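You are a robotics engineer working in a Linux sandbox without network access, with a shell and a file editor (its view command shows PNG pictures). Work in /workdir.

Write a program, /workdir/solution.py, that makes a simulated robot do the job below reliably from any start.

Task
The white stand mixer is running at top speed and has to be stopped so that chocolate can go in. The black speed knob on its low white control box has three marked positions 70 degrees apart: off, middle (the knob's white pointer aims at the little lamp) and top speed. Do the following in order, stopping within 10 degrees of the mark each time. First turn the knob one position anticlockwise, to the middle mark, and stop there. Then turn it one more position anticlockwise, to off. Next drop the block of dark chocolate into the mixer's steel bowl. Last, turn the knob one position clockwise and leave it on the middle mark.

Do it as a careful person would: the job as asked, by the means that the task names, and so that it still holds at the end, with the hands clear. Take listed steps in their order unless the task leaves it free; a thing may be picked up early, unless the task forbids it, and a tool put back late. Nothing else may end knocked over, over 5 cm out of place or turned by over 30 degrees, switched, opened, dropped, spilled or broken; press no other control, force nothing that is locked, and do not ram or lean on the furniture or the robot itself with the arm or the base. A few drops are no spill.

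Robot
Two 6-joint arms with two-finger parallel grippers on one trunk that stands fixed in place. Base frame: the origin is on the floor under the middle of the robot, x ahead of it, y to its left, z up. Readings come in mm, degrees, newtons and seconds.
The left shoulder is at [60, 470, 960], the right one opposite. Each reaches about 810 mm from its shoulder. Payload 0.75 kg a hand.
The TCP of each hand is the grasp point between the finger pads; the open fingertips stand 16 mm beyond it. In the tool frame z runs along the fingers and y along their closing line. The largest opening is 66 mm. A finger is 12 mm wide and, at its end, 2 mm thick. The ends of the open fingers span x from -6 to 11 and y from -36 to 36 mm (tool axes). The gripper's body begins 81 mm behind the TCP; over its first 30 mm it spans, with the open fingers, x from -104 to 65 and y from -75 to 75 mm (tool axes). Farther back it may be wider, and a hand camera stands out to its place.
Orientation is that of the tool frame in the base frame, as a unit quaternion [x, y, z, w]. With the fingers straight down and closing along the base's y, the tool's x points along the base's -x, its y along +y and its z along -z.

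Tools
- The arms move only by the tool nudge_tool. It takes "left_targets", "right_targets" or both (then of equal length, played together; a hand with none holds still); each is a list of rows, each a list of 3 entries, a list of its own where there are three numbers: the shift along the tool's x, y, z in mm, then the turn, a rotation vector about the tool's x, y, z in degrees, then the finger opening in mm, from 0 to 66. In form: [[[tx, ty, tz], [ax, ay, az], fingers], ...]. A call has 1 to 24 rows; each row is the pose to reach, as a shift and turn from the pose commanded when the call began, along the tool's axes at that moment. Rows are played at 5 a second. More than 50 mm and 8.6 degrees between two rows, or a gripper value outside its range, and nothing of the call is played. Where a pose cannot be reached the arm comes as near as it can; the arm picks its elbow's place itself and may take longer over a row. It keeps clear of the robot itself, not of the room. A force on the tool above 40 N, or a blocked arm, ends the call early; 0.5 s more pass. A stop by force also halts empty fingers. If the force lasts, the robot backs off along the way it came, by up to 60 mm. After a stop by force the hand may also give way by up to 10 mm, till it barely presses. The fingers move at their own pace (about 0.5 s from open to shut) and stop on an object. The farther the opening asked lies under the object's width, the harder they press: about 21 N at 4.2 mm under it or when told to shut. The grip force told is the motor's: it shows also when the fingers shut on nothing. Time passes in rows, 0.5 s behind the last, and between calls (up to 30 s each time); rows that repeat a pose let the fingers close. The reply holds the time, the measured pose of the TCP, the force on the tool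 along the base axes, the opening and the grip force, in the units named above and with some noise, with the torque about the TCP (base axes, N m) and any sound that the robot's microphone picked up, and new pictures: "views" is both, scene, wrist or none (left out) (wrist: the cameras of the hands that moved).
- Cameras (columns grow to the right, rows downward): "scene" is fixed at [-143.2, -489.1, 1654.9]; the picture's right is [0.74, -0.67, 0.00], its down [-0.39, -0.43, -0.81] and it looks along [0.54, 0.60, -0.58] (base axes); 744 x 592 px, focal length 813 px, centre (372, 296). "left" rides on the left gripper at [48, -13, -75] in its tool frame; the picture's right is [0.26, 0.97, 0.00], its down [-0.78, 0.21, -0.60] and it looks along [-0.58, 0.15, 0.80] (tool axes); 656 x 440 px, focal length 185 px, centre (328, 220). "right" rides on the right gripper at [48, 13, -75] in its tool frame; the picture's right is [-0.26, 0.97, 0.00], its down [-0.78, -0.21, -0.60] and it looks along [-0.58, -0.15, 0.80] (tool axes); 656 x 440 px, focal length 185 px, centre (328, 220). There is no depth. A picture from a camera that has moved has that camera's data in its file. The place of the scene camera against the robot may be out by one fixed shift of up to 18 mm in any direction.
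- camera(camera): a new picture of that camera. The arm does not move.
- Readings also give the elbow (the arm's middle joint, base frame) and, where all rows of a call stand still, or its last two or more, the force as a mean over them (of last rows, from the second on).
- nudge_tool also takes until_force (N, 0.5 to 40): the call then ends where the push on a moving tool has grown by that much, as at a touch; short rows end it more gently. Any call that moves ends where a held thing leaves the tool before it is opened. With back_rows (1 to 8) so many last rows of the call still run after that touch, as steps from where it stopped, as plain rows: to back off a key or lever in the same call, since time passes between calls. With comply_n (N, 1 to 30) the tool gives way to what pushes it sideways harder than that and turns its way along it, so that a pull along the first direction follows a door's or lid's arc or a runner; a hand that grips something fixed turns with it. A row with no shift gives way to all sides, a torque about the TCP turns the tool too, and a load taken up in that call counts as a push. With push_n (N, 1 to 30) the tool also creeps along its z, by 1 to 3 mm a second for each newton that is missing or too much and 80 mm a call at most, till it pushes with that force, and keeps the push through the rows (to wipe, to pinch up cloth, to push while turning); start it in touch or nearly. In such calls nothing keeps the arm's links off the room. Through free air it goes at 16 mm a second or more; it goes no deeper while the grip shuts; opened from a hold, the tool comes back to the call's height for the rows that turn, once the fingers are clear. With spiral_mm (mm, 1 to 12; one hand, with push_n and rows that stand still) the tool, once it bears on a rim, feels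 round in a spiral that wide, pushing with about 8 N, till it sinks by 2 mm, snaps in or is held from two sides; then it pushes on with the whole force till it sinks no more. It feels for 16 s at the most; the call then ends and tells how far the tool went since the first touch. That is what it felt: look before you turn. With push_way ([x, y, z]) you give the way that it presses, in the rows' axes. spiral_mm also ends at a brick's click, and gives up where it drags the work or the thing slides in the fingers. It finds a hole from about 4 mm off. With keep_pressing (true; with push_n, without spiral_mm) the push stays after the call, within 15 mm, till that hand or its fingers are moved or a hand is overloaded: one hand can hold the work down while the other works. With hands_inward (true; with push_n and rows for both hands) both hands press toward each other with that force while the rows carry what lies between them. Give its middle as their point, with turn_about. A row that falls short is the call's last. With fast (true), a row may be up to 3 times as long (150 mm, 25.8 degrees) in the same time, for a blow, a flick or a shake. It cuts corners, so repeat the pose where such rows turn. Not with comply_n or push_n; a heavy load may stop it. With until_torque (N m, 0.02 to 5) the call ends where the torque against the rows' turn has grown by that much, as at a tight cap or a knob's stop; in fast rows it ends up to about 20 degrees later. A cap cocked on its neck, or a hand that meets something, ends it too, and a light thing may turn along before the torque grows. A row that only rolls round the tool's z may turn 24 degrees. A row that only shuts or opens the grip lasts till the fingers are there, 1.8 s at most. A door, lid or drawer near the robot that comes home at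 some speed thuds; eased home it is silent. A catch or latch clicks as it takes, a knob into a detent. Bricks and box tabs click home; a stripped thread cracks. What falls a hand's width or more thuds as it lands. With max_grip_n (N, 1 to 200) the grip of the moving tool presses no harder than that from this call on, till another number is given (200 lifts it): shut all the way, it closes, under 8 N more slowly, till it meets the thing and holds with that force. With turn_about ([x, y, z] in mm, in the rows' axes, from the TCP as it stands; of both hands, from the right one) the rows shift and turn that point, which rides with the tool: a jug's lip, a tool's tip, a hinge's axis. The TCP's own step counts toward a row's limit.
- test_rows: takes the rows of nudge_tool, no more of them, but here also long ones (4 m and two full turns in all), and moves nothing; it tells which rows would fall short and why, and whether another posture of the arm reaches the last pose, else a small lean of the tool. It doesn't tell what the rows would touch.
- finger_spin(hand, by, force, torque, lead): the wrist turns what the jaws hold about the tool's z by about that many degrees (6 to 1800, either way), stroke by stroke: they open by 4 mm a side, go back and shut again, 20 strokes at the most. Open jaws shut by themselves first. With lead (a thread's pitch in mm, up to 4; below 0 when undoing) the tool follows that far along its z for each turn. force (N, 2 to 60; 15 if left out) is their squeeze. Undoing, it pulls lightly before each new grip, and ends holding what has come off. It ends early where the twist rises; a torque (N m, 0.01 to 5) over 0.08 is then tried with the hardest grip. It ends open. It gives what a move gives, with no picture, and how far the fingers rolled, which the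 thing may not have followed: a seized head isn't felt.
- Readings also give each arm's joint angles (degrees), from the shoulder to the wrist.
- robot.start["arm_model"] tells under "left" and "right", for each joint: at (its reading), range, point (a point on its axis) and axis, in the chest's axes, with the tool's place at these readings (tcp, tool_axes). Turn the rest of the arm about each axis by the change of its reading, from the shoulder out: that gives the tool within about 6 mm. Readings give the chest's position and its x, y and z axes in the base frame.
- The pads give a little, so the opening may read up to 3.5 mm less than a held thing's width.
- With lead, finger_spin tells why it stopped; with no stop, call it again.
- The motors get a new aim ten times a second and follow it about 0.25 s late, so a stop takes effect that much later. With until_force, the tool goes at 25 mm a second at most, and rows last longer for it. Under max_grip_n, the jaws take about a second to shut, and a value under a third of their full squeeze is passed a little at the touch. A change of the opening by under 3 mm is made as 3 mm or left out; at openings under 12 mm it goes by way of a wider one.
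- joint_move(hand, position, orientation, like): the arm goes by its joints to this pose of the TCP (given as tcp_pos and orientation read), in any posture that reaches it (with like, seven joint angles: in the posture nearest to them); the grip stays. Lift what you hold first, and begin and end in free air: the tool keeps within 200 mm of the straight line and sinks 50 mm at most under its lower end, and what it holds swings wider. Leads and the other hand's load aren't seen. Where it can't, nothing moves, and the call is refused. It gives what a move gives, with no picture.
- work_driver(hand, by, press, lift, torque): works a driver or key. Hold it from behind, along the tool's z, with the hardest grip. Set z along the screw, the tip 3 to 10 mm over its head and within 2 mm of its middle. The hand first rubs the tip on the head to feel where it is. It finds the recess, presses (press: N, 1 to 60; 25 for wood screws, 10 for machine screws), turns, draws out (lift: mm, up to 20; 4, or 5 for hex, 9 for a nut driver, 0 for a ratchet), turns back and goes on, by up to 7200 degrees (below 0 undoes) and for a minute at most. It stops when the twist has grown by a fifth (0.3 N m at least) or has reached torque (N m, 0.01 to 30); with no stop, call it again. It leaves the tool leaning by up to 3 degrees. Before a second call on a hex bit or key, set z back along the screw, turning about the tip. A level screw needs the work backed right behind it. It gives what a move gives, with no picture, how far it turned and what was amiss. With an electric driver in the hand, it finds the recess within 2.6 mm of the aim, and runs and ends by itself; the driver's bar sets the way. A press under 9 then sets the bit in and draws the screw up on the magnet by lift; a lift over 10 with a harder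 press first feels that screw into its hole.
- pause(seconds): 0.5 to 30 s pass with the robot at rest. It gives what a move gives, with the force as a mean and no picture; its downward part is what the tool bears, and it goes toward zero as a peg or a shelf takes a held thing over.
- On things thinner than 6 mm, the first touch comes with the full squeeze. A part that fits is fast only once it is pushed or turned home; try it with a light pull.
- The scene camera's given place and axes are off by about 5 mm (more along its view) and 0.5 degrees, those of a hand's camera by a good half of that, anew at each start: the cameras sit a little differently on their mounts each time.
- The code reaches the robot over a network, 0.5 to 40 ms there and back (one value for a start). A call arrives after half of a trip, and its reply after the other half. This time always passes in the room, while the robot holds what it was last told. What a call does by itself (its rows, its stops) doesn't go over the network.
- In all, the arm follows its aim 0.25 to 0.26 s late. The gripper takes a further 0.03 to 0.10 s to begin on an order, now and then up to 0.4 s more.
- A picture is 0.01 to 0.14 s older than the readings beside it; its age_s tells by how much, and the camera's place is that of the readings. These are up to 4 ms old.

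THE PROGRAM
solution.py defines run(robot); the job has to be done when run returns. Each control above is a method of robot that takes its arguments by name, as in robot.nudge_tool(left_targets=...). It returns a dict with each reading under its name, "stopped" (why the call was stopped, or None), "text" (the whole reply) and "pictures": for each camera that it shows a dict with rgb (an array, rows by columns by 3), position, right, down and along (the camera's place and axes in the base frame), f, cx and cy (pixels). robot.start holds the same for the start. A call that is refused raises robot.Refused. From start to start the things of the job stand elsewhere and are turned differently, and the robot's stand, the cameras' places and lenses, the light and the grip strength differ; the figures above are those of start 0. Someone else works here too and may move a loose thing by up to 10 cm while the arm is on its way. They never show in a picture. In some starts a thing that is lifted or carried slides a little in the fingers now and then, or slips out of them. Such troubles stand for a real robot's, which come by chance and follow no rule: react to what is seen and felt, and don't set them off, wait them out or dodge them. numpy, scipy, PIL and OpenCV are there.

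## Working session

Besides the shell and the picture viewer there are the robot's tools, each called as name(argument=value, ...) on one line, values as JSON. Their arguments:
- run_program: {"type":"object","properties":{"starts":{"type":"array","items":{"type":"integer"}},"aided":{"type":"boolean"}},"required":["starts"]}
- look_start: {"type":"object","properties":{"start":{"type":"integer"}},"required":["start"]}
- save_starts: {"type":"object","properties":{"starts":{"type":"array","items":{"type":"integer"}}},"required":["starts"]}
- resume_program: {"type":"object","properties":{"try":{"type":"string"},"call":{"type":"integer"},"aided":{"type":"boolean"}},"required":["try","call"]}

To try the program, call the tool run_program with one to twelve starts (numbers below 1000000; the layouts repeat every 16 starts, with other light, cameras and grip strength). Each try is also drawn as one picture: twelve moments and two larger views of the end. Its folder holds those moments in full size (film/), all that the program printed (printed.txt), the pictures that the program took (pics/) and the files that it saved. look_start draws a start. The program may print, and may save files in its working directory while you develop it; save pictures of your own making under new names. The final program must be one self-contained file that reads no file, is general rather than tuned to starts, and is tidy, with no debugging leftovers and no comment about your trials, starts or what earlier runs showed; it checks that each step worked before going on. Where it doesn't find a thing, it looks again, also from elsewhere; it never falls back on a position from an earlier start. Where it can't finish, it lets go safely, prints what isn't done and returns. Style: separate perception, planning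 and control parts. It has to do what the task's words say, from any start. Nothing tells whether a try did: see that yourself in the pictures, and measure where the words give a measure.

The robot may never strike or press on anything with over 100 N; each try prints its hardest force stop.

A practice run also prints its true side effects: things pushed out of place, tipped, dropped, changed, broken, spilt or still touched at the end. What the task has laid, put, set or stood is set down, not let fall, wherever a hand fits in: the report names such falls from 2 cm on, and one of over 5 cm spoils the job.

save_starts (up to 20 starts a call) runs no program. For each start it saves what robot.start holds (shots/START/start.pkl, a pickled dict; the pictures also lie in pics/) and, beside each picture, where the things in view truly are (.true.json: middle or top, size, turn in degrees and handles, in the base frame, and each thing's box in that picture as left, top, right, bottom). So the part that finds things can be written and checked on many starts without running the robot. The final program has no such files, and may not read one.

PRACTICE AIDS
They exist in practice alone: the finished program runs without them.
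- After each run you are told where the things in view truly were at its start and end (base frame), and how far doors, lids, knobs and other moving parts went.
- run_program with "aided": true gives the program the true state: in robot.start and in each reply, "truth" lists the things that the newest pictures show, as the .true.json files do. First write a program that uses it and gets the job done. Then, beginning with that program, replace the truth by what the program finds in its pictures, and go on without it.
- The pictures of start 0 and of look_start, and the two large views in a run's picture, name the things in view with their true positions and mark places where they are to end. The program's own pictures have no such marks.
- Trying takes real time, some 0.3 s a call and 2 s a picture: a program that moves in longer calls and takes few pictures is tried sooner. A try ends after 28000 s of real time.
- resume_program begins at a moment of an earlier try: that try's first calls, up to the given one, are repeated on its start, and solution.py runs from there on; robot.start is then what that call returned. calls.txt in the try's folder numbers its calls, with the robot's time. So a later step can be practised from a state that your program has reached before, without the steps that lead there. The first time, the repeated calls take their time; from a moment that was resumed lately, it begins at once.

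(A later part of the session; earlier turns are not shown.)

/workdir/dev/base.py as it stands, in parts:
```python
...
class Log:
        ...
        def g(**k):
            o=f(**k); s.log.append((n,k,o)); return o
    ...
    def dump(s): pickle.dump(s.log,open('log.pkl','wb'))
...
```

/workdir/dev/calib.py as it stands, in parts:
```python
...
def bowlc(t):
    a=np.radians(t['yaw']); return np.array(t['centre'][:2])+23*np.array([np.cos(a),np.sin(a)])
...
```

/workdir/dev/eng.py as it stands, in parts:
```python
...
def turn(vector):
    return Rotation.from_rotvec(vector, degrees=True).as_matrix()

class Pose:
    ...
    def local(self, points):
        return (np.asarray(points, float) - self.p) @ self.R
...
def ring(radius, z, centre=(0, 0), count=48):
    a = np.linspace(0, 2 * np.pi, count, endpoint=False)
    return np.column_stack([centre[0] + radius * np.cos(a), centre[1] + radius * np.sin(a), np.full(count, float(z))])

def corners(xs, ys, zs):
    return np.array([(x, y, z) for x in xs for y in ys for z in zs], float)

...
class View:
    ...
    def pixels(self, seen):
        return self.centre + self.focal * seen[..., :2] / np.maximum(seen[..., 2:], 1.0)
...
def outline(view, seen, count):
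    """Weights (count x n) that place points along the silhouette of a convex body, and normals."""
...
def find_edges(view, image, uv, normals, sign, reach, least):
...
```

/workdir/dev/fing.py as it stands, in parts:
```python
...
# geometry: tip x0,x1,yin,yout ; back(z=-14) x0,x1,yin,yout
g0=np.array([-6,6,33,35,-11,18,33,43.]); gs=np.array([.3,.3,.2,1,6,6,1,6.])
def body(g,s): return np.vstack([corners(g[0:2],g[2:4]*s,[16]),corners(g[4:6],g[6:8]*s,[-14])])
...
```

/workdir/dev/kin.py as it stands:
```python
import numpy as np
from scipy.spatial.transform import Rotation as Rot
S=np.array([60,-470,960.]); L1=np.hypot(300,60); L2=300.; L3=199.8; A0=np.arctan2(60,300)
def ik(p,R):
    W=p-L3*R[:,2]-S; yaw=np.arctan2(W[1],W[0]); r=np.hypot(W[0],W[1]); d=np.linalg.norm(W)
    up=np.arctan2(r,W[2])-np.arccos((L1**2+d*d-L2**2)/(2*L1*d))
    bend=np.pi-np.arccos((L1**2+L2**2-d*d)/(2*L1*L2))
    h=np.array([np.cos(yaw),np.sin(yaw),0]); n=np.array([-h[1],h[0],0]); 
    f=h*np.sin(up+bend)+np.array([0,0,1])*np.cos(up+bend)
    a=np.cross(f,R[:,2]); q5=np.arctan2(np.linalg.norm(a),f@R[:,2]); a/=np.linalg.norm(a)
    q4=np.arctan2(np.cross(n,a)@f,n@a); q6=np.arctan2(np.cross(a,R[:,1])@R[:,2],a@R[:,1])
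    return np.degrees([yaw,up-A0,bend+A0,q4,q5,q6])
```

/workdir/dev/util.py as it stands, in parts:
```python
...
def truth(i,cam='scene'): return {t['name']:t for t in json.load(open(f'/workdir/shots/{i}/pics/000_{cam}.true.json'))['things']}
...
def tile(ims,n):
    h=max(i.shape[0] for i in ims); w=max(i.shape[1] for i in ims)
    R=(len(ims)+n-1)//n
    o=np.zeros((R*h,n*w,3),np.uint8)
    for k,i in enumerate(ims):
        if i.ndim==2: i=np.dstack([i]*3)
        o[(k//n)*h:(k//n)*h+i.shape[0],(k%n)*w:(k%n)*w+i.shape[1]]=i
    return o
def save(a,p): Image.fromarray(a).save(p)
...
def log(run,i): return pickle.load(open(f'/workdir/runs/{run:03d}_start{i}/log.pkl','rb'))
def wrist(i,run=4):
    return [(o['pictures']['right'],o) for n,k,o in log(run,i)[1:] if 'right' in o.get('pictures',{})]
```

View /workdir/dev/a.png

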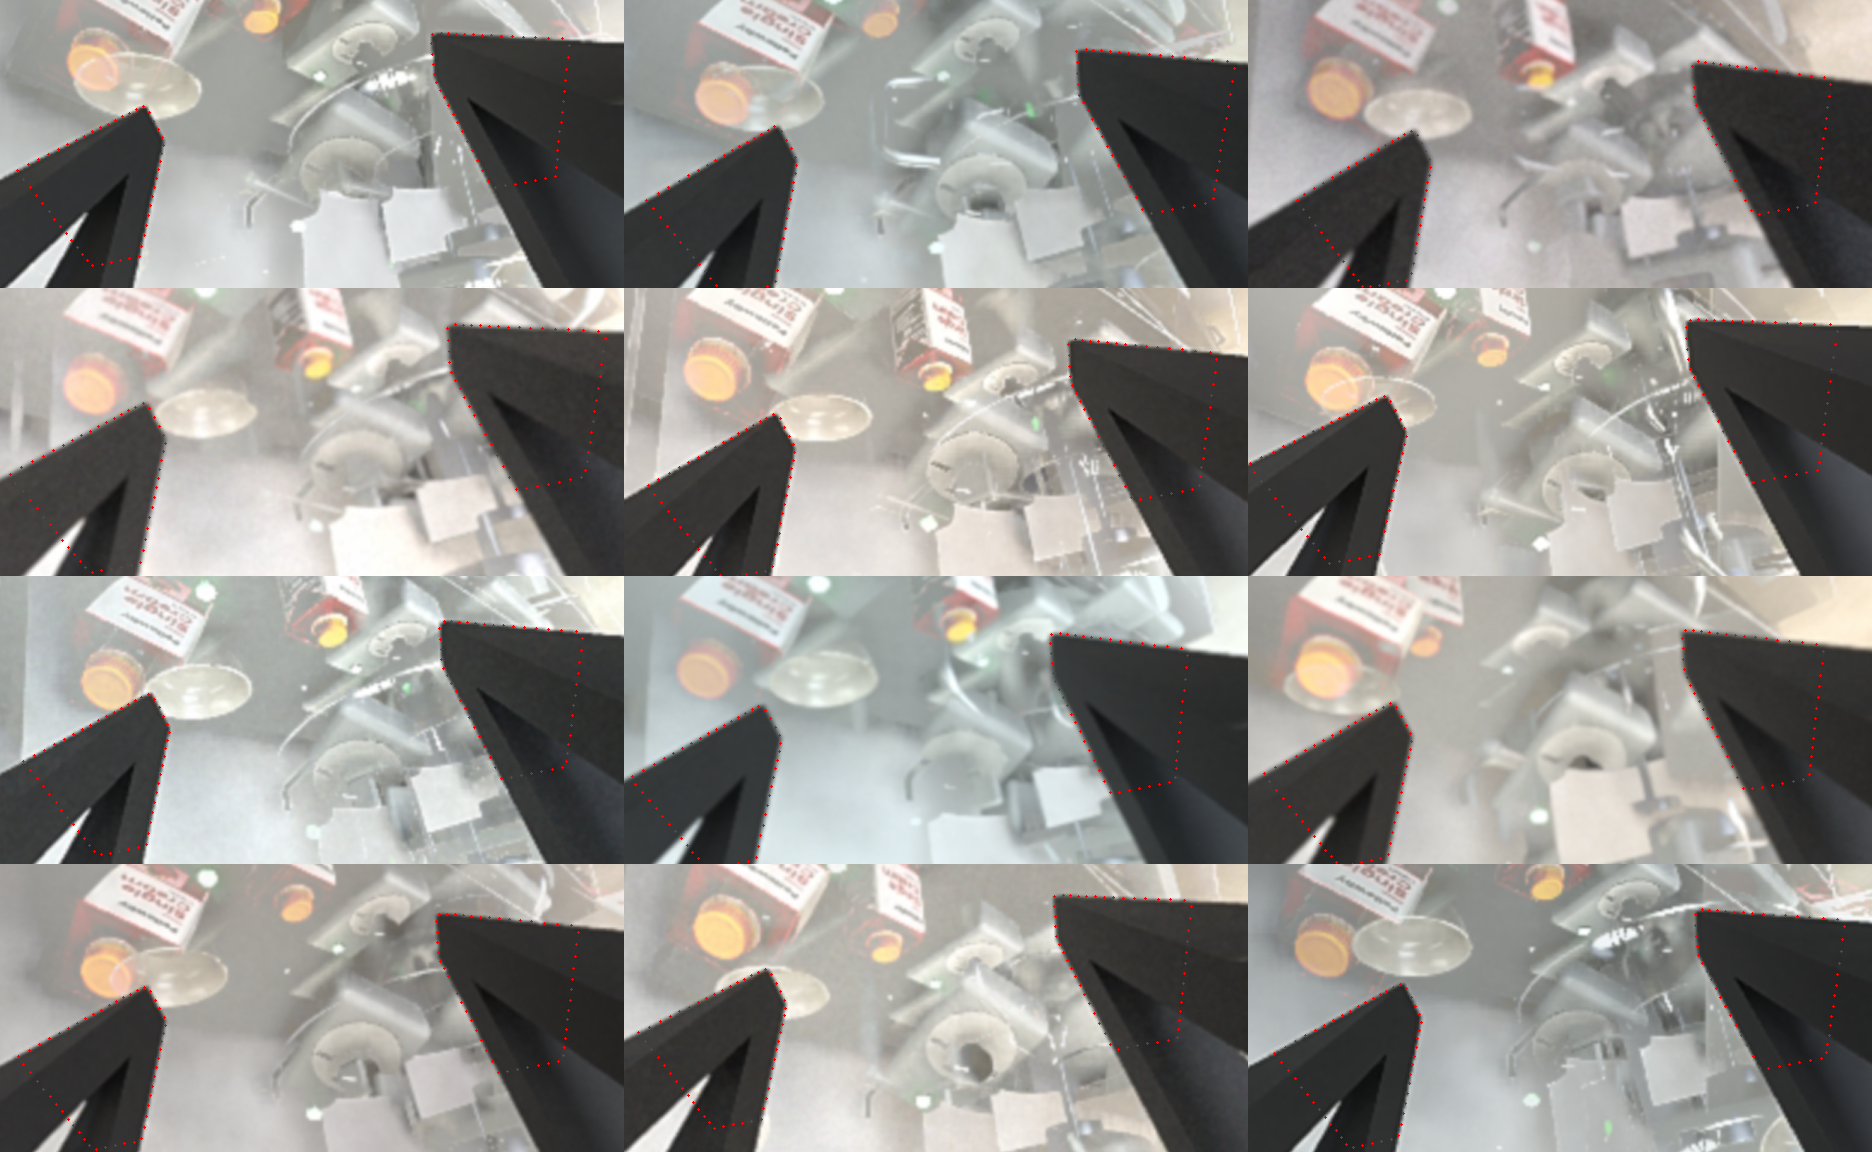

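```bash
cd /workdir/dev && sed -i 's/g0=np.array(\[-6,6,33,35,-11,18,33,43.\]); gs=np.array(\[.3,.3,.2,1,6,6,1,6.\])/g0=np.array([-2.5,7.5,33,35,-11,14,35,46.]); gs=np.array([.3,.3,.2,1,6,6,1,6.])/' fing.py && python3 fing.py | tail -15 | sed -n '1p;14,15p' && cat > ba.py <<'E'
from eng import *
import util as U, pickle, calib
from scipy.optimize import least_squares
from scipy.sparse import lil_matrix
def tool(o,h='right'): return Pose(o[h+'_tcp_pos'],Rotation.from_quat(o[h+'_orientation']).as_matrix())
mounts=pickle.load(open('mounts.pkl','rb')); cams=pickle.load(open('cams.pkl','rb'))
def fmask(v,mount,w):
    m=np.ones(v.grey.shape,'f4'); h=w/2
    for s in(-1,1):
        for B in (np.vstack([corners((-3.5,8.5),(s*(h-1),s*(h+3)),[17]),corners((-22,25),(s*(h+1),s*(h+24)),[-42])]),corners((-22,35),(s*(h-2),s*(h+30)),(-30,-60))):
            uv=v.pixels(mount.local(B)); cv2.fillConvexPoly(m,cv2.convexHull(uv.round().astype('i4')),0)
    return m
D=[]
for i in U.RUNS:
    T=U.truth(i); K=np.array(T['cream mixer speed dial']['handles'][0])
    for j,(c,o) in enumerate(U.wrist(i)):
        if 2<=j<=9:
            v=View(c); v.free=fmask(v,mounts[i],66); D.append((i,j,v,tool(o),mounts[i],K,T))
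names='z0 z1 r c stem dialr dialz lampx lampr lampz px0 px1 py pz0 pz1 rimr rimz'.split()
g0=np.array([-6,5,15.7,3,7,37,-22,70,6,-21,-33,53,94,243,263,104,93.]); gs=np.array([2,2,1,2,2,3,1,3,2,2,10,10,10,10,10,1,1.])
def bodies(g,T,K):
    z0,z1,r,c,st,dr,dz,lx,lr,lz,x0,x1,py,p0,p1,rr,rz=g
    k=np.vstack([ring(r-c+c*np.cos(a),z) for a in np.radians([0,30,60,90]) for z in(z0+c-c*np.sin(a),z1-c+c*np.sin(a))])
    return [(k,1,50),(np.vstack([ring(st,dz),ring(st,z0)]),1,20),(ring(dr,dz,count=90),0,50),(ring(lr,lz,(lx,0)),-1,16),(corners((x0,x1),[py],(p0,p1)),1,40),(ring(rr,rz,calib.bowlc(T['cream mixer bowl'])-K[:2],180),0,40)]
def cam(d,x): return Pose(d[3].p+x[:3]-d[5],d[3].R@turn(x[3:]))@d[4]
X=np.zeros((len(D),6)); g=g0.copy()
for reach in (10,6,4,3,2,2):
    M=[]
    for k,d in enumerate(D):
        v=d[2]; C=cam(d,X[k]); m=[]
        for bi,(B,sg,cnt) in enumerate(bodies(g,d[6],d[5])):
            if reach>6 and bi in(2,5): continue
            seen=C.local(B)
            if seen[:,2].min()<10: continue
            a,b,t,n=outline(v,seen,cnt); P=B[a]*(1-t)+B[b]*t; uv=v.pixels(C.local(P))
            off,ok,_=find_edges(v,v.grey,uv,n,sg,reach,10 if sg else 3)
            m.append((bi,a[ok],b[ok],t[ok],n[ok],(uv+off[:,None]*n)[ok]))
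        M.append(m)
    def one(k,g,x):
        d=D[k]; C=cam(d,x); Bs=bodies(g,d[6],d[5])
        return np.concatenate([((d[2].pixels(C.local(Bs[bi][0][a]*(1-t)+Bs[bi][0][b]*t))-q)*n).sum(1)*(.5 if bi in(2,5) else 1) for bi,a,b,t,n,q in M[k]])
    xs=np.array([4,4,4,2,2,2.]); ng=len(g)
    for it in range(4):
        S=np.diag(1/gs**2); rhs=-(g-g0)/gs**2; keep=[]
        for k in range(len(D)):
            p=np.r_[g,X[k]]; r=one(k,g,X[k]); J=np.array([(one(k,(p+e)[:ng],(p+e)[ng:])-r)/.01 for e in np.eye(len(p))*.01]).T
            w=1/(1+(r/(reach/5))**2)/.7**2; H=J.T@(J*w[:,None]); b=-J.T@(w*r)
            A=np.linalg.inv(H[ng:,ng:]+np.diag(1/xs**2)); bx=b[ng:]-X[k]/xs**2
            S+=H[:ng,:ng]-H[:ng,ng:]@A@H[ng:,:ng]; rhs+=b[:ng]-H[:ng,ng:]@A@bx; keep.append((A,bx,H[ng:,:ng]))
        dg=np.linalg.solve(S,rhs)*(reach<10); g=g+dg
        for k,(A,bx,Hx) in enumerate(keep): X[k]+=A@(bx-Hx@dg)
    print(reach,dict(zip(names,g.round(1).tolist())))
pickle.dump((g,X,[(d[0],d[1]) for d in D]),open('ba.pkl','wb'))
np.set_printoptions(suppress=True,linewidth=200)
X3=X.reshape(12,8,6); print('by view mean\n',X3.mean(0).round(1),'\nby start mean\n',np.c_[U.RUNS,X3.mean(1)].round(1),'\nwithin start std',(X3-X3.mean(1,keepdims=True)).std((0,1)).round(1))
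ims=[]
for k,d in enumerate(D):
    if d[0] in(4,) and d[1] in(3,4,5,7,8,9):
        v=d[2]; z=cv2.resize((v.rgb*(.6+.4*v.free[...,None])).astype('u1'),None,fx=2,fy=2); C=cam(d,X[k])
        for B,sg,cnt in bodies(g,d[6],d[5]):
            a,b,t,n=outline(v,C.local(B),cnt)
            for q in v.pixels(C.local(B[a]*(1-t)+B[b]*t)): cv2.circle(z,tuple((q*2+.5).round().astype(int)),1,(255,0,0),-1)
        ims.append(z[100:880,350:1000][::-1,::-1])
U.save(U.tile(ims,3),'a.png')
E
time python3 ba.py
```

```text
2 [ -2.38   7.51  33.04  34.73 -12.08  13.82  35.49  47.01] 0.26 1103
 [15.  -1.7 -1.5  0.7  0.1  0.1  0.1]]
[-1.07 -0.28 -0.17 -0.02 -0.02  0.05] [2.42 1.65 1.79 0.1  0.11 0.14]
10 {'z0': -6.0, 'z1': 5.0, 'r': 15.7, 'c': 3.0, 'stem': 7.0, 'dialr': 37.0, 'dialz': -22.0, 'lampx': 70.0, 'lampr': 6.0, 'lampz': -21.0, 'px0': -33.0, 'px1': 53.0, 'py': 94.0, 'pz0': 243.0, 'pz1': 263.0, 'rimr': 104.0, 'rimz': 93.0}
6 {'z0': -6.2, 'z1': 3.3, 'r': 15.5, 'c': 2.5, 'stem': 7.1, 'dialr': 36.1, 'dialz': -21.3, 'lampx': 70.2, 'lampr': 7.2, 'lampz': -20.7, 'px0': -30.0, 'px1': 55.2, 'py': 97.6, 'pz0': 241.3, 'pz1': 260.9, 'rimr': 99.9, 'rimz': 91.2}
4 {'z0': -5.8, 'z1': 3.5, 'r': 15.6, 'c': 2.5, 'stem': 7.1, 'dialr': 36.2, 'dialz': -20.9, 'lampx': 70.4, 'lampr': 7.4, 'lampz': -20.2, 'px0': -30.2, 'px1': 55.0, 'py': 95.9, 'pz0': 241.9, 'pz1': 261.5, 'rimr': 100.3, 'rimz': 92.1}
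3 {'z0': -5.8, 'z1': 3.7, 'r': 15.6, 'c': 2.6, 'stem': 7.0, 'dialr': 36.2, 'dialz': -20.9, 'lampx': 70.3, 'lampr': 7.4, 'lampz': -20.1, 'px0': -30.5, 'px1': 54.7, 'py': 94.9, 'pz0': 242.3, 'pz1': 261.8, 'rimr': 100.6, 'rimz': 92.5}
2 {'z0': -5.8, 'z1': 3.8, 'r': 15.6, 'c': 2.8, 'stem': 7.0, 'dialr': 36.2, 'dialz': -20.8, 'lampx': 70.2, 'lampr': 7.4, 'lampz': -19.8, 'px0': -30.9, 'px1': 54.0, 'py': 94.0, 'pz0': 242.4, 'pz1': 262.0, 'rimr': 100.7, 'rimz': 92.7}
2 {'z0': -5.8, 'z1': 3.9, 'r': 15.6, 'c': 2.8, 'stem': 7.0, 'dialr': 36.1, 'dialz': -20.8, 'lampx': 70.2, 'lampr': 7.4, 'lampz': -19.6, 'px0': -31.0, 'px1': 53.8, 'py': 93.7, 'pz0': 242.5, 'pz1': 262.1, 'rimr': 100.8, 'rimz': 92.9}
by view mean
 [[-0.8 -0.5  1.   0.3 -0.1 -0.1]
 [-0.3 -1.  -1.3  0.5 -0.2 -0.1]
 [-0.3  2.2 -0.1  0.7  0.2 -0.6]
 [-0.4  1.6 -0.5  0.4  0.1 -0.7]
 [ 0.1  0.1  0.3 -0.3  0.9 -0.2]
 [-1.4 -0.9  0.5  0.7  0.9  0.2]
 [-0.8  1.1  0.   0.5  1.1 -0.9]
 [ 0.4  0.1 -1.7  0.3  0.  -0.8]] 
by start mean
 [[ 1.  -2.8  0.9 -1.3  1.9  0.3 -2.9]
 [ 2.  -0.1  1.3 -3.4  0.8  1.  -0.1]
 [ 4.  -0.9 -0.7  1.5 -0.1 -0.1 -2.1]
 [ 5.  -1.1  3.4  1.5  0.9 -0.6  3.3]
 [ 7.  -2.9  5.1 -1.   1.6 -0.2 -1.5]
 [ 8.   0.5 -1.2 -2.6 -0.6  1.1 -1. ]
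 [10.   1.8 -2.4 -2.3 -0.9  0.8  1.2]
 [11.  -0.4  0.   0.   0.4 -0.4  0. ]
 [12.   0.2  1.8  4.7  0.5  0.5 -0. ]
 [13.   1.1 -0.9 -3.6 -0.3  1.2  1.9]
 [14.  -1.4 -3.8  0.4  0.1  1.2 -2.7]
 [15.   0.9  0.7  3.7  0.2 -0.3 -0.9]] 
within start std [1.8 2.9 2.5 1.  1.3 0.8]
real	0m24.398s
user	0m23.182s
sys	0m0.855s
```

View /workdir/dev/a.png

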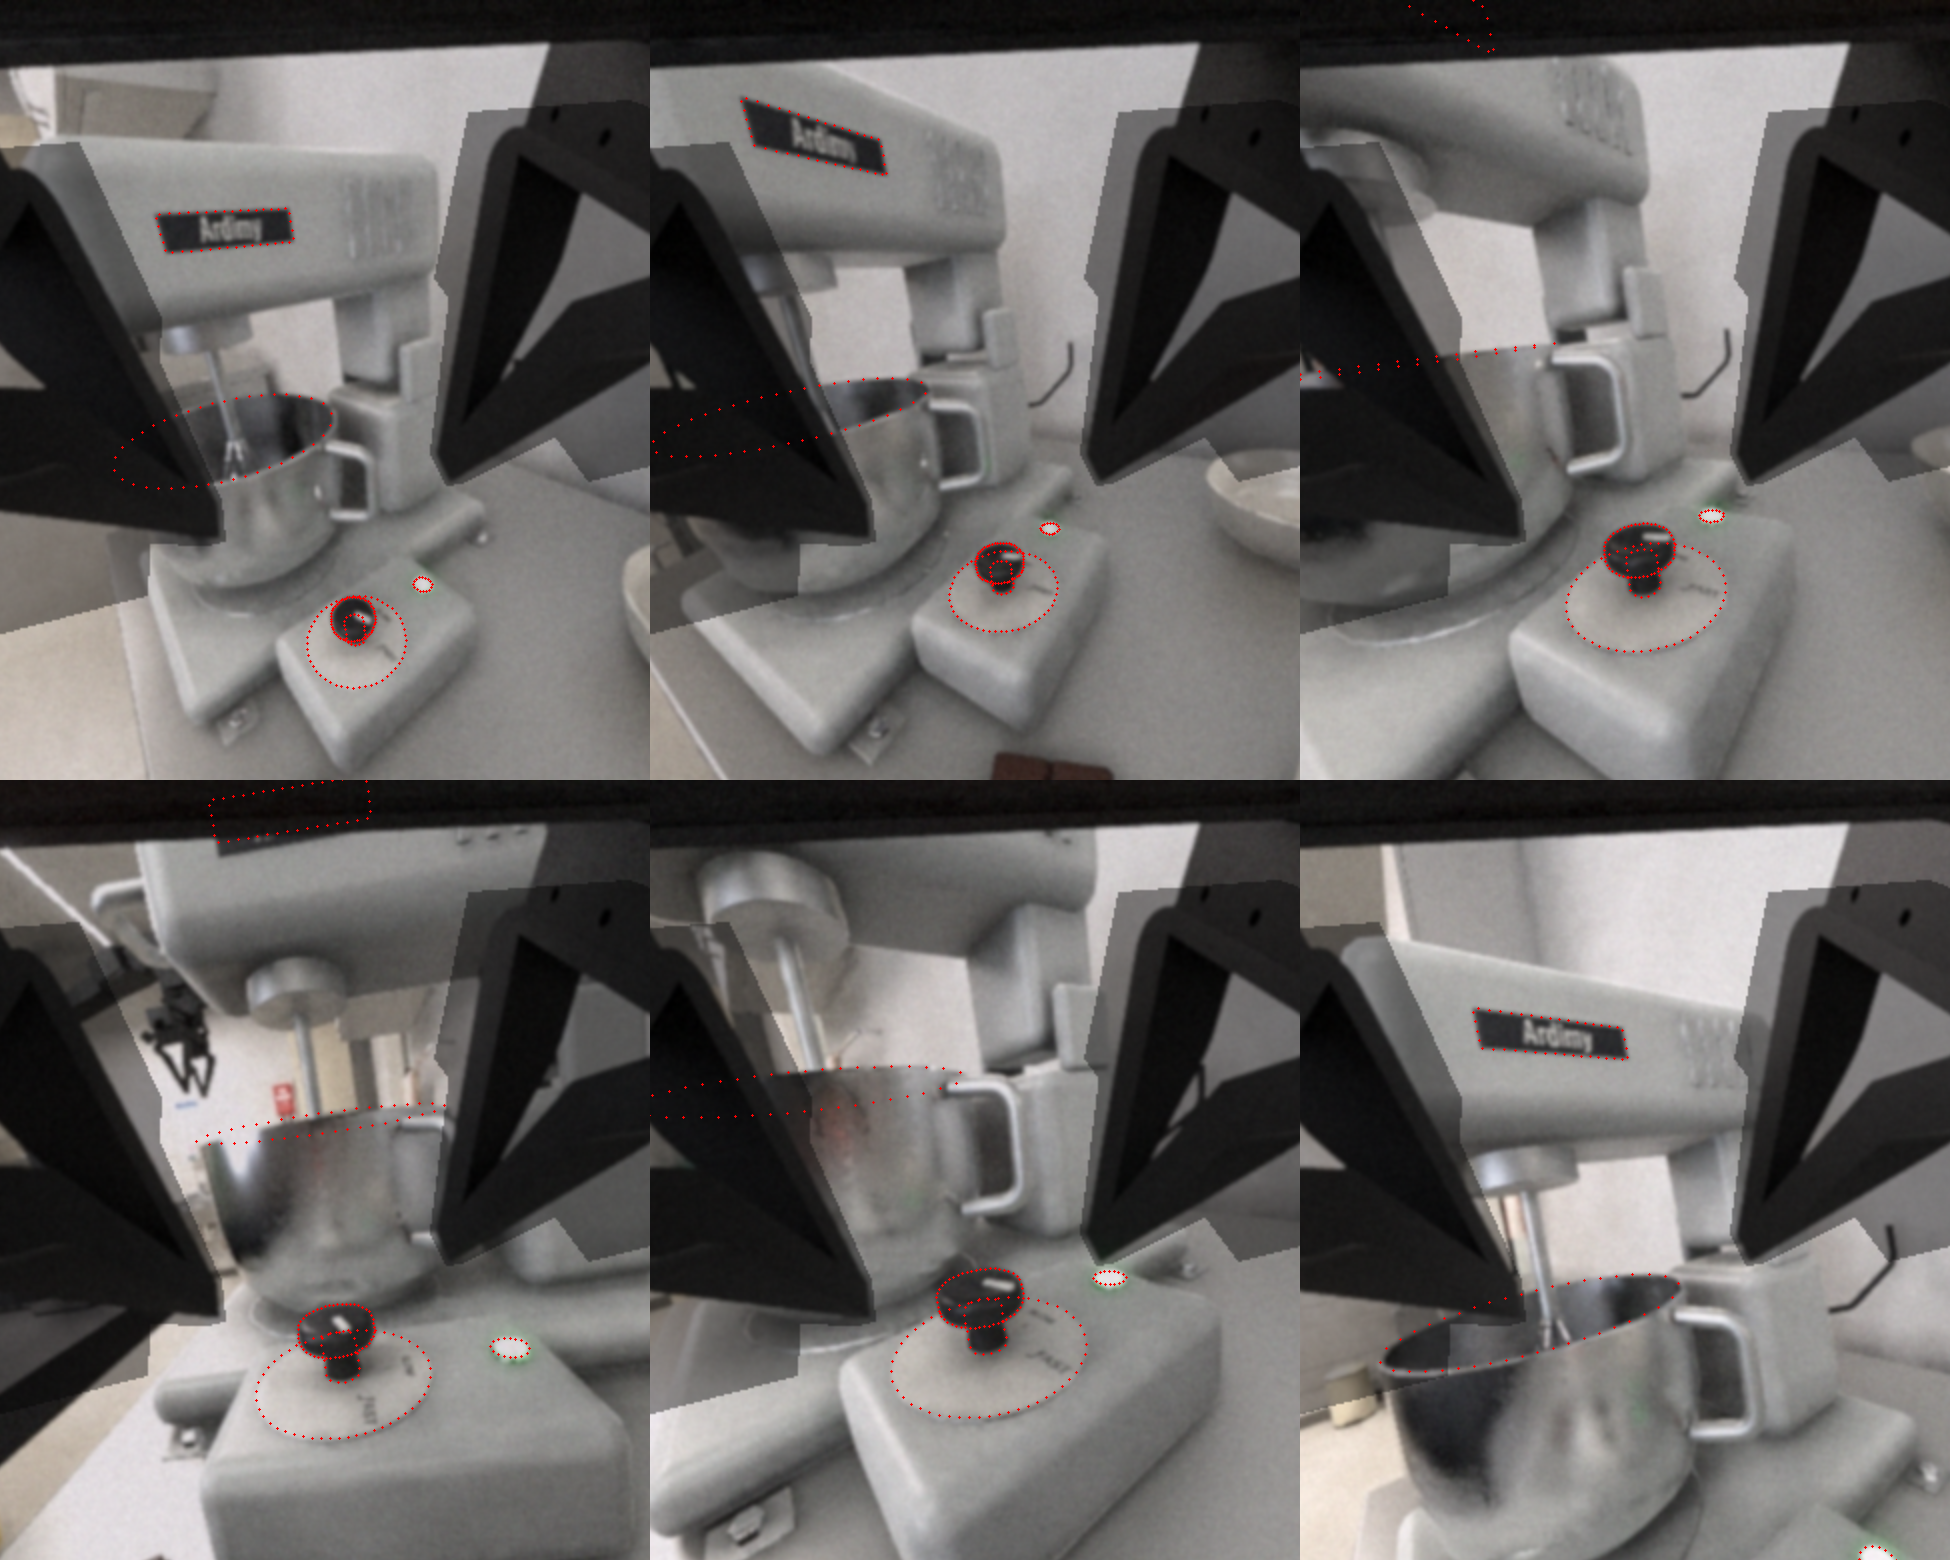

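```bash
cd /workdir/dev && python3 - <<'E'
s=open('ba.py').read()
s=s.replace("    return m\nD=[]","    m[395:]=0\n    return m\nD=[]")
s=s.replace("if 2<=j<=9:","if 2<=j<=9:").replace("g0=np.array([-6,5,15.7,3,7,37,-22,70,6,-21,-33,53,94,243,263,104,93.])","g0=np.array([-5.8,3.9,15.6,2.8,7,36.1,-21,70,7.4,-19.6,-31,54,93.5,242.5,262,101,93.])")
s=s.replace("names='z0","for i in range(20):\n    T=U.truth(i); v=View(cams[i]); D.append((i,-1,v,v.pose,Pose(),np.array(T['cream mixer speed dial']['handles'][0]),T))\nnames='z0")
s=s.replace("xs=np.array([4,4,4,2,2,2.]); ng","ng").replace("            p=np.r_[g,X[k]];","            xs=np.array([4,4,4,2,2,2.] if D[k][1]>=0 else [4,4,4,.3,.3,.3]); p=np.r_[g,X[k]];")
s=s.replace("(10,6,4,3,2,2)","(10,6,4,3,3,3,2,2,2,2,2,2)").replace("X3=X.reshape","X3=X[:96].reshape").replace("print(reach,dict(zip(names,g.round(1).tolist())))","print(reach,g.round(1).tolist())")
s=s[:s.index("ims=[]")]+"for j in (3,4,5,6,8,9): print(j,(X3[:,j-2]-X3[:,1:3].mean(1)).mean(0).round(1),(X3[:,j-2]-X3[:,1:3].mean(1)).std(0).round(1))\n"
open('ba.py','w').write(s)
E
python3 ba.py | sed -n '10,12p;35,50p'
cat > lag.py <<'E'
from kin import *
import util as U
np.set_printoptions(suppress=True,linewidth=200)
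from base import ori
rows=[]
for i in U.RUNS:
    L=U.log(4,i); o=L[0][2]
    p=np.array(o['right_tcp_pos']); R=Rot.from_quat(o['right_orientation']).as_matrix()
    if abs(p[1]+470)>10 or any('out of reach' in l[2]['text'] for l in L): continue
    for n,k,o in L[1:]:
        Q=[ik(p,R)]
        for r in k['right_targets']:
            p2=p+R@r[0]; R2=R@Rot.from_rotvec(r[1],degrees=True).as_matrix(); Q.append(ik(p2,R2))
        p,R=p2,R2; Q=np.array(Q)
        qr=ik(np.array(o['right_tcp_pos']),Rot.from_quat(o['right_orientation']).as_matrix())
        d=Q[-1]-Q[max(0,len(Q)-5)]
        W=p-L3*R[:,2]-S
        rows.append(np.r_[i,Q[-1]-qr,d,np.hypot(*W[:2]),np.hypot(*(p-S)[:2]),Q[-1]])
A=np.array(rows); print(len(A),np.unique(A[:,0]))
for j in range(6):
    for s in(1,-1):
        m=A[:,7+j]*s>2.5; y=A[m,1+j]; x=(A[m,13]-450)/100
        c=np.polyfit(x,y,1); print(j,s,m.sum(),'lead',y.mean().round(2),'std',y.std().round(2),'slope/100mm,at450',c.round(2),'res',(y-np.polyval(c,x)).std().round(2),'per start',[A[m&(A[:,0]==i),1+j].mean().round(1).item() for i in np.unique(A[:,0])])
E
python3 lag.py 2>/dev/null
```

```text
2 [-5.6, 4.1, 15.6, 2.9, 7.0, 36.3, -20.7, 70.3, 7.4, -19.3, -31.9, 52.9, 93.2, 243.5, 263.0, 100.9, 93.4]
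2 [-5.6, 4.2, 15.6, 2.9, 7.0, 36.3, -20.7, 70.3, 7.4, -19.3, -31.9, 52.9, 93.2, 243.6, 263.1, 100.9, 93.5]
2 [-5.6, 4.2, 15.6, 2.9, 7.0, 36.3, -20.6, 70.3, 7.4, -19.2, -31.9, 52.9, 93.1, 243.6, 263.1, 100.9, 93.5]
within start std [1.9 2.8 2.  0.9 1.2 1.1]
3 [ 0.1 -0.9 -0.5  0.  -0.   0.1] [0.5 1.4 1.1 0.3 0.6 0.4]
4 [-0.1  0.9  0.5 -0.   0.  -0.1] [0.5 1.4 1.1 0.3 0.6 0.4]
5 [ 0.2  1.5  0.5 -0.2  0.5 -0.4] [1.6 3.2 1.5 0.6 0.8 1. ]
6 [ 0.5  1.1  0.3 -0.3  1.5 -0.3] [2.1 1.6 2.3 0.9 1.6 0.7]
8 [-0.   0.9 -0.4 -0.1  0.8 -0.2] [2.2 3.  1.6 0.6 1.5 0.7]
9 [ 0.4 -1.  -0.6 -0.2 -0.1 -0.2] [4.1 3.1 1.7 1.3 0.9 1.6]
120 [ 2.  5.  7.  8. 10. 11. 12. 14.]
0 1 40 lead 0.04 std 0.15 slope/100mm,at450 [-0.05  0.02] res 0.15 per start [0.1, 0.1, -0.0, -0.0, 0.0, -0.0, 0.1, 0.0]
0 -1 44 lead -0.23 std 0.13 slope/100mm,at450 [-0.02 -0.23] res 0.13 per start [-0.3, -0.3, -0.1, -0.2, -0.3, -0.3, -0.2, -0.2]
1 1 47 lead -0.0 std 0.23 slope/100mm,at450 [-0.34  0.06] res 0.16 per start [0.2, -0.2, -0.2, 0.1, -0.0, 0.1, -0.1, 0.1]
1 -1 30 lead -1.98 std 0.29 slope/100mm,at450 [-0.43 -2.13] res 0.2 per start [-1.5, -2.3, -2.1, -1.8, -2.1, -2.2, -1.9, -1.9]
2 1 45 lead 0.4 std 0.26 slope/100mm,at450 [0.01 0.41] res 0.26 per start [0.3, 0.6, 0.4, 0.3, 0.5, 0.3, 0.4, 0.4]
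2 -1 53 lead -0.36 std 0.39 slope/100mm,at450 [ 0.39 -0.39] res 0.33 per start [-0.4, -0.2, -0.1, -0.5, -0.4, -0.2, -0.3, -0.6]
3 1 45 lead 0.74 std 0.33 slope/100mm,at450 [0.13 0.79] res 0.29 per start [0.9, 0.9, 0.6, 0.6, 0.8, 1.0, 0.4, 0.8]
3 -1 33 lead 0.37 std 0.13 slope/100mm,at450 [0.07 0.4 ] res 0.12 per start [0.3, 0.4, 0.5, 0.4, 0.2, 0.3, 0.3, 0.4]
4 1 47 lead 0.07 std 0.23 slope/100mm,at450 [-0.14  0.08] res 0.21 per start [0.1, -0.1, 0.1, 0.1, 0.1, -0.0, 0.1, 0.1]
4 -1 55 lead -0.42 std 0.24 slope/100mm,at450 [ 0.15 -0.4 ] res 0.23 per start [-0.4, -0.6, -0.4, -0.3, -0.4, -0.6, -0.3, -0.4]
5 1 35 lead 0.09 std 0.16 slope/100mm,at450 [0.02 0.1 ] res 0.16 per start [0.1, 0.1, -0.0, 0.1, 0.2, 0.3, 0.0, -0.0]
5 -1 42 lead -0.39 std 0.27 slope/100mm,at450 [-0.03 -0.4 ] res 0.27 per start [-0.6, -0.5, -0.1, -0.3, -0.4, -0.5, -0.3, -0.5]
```

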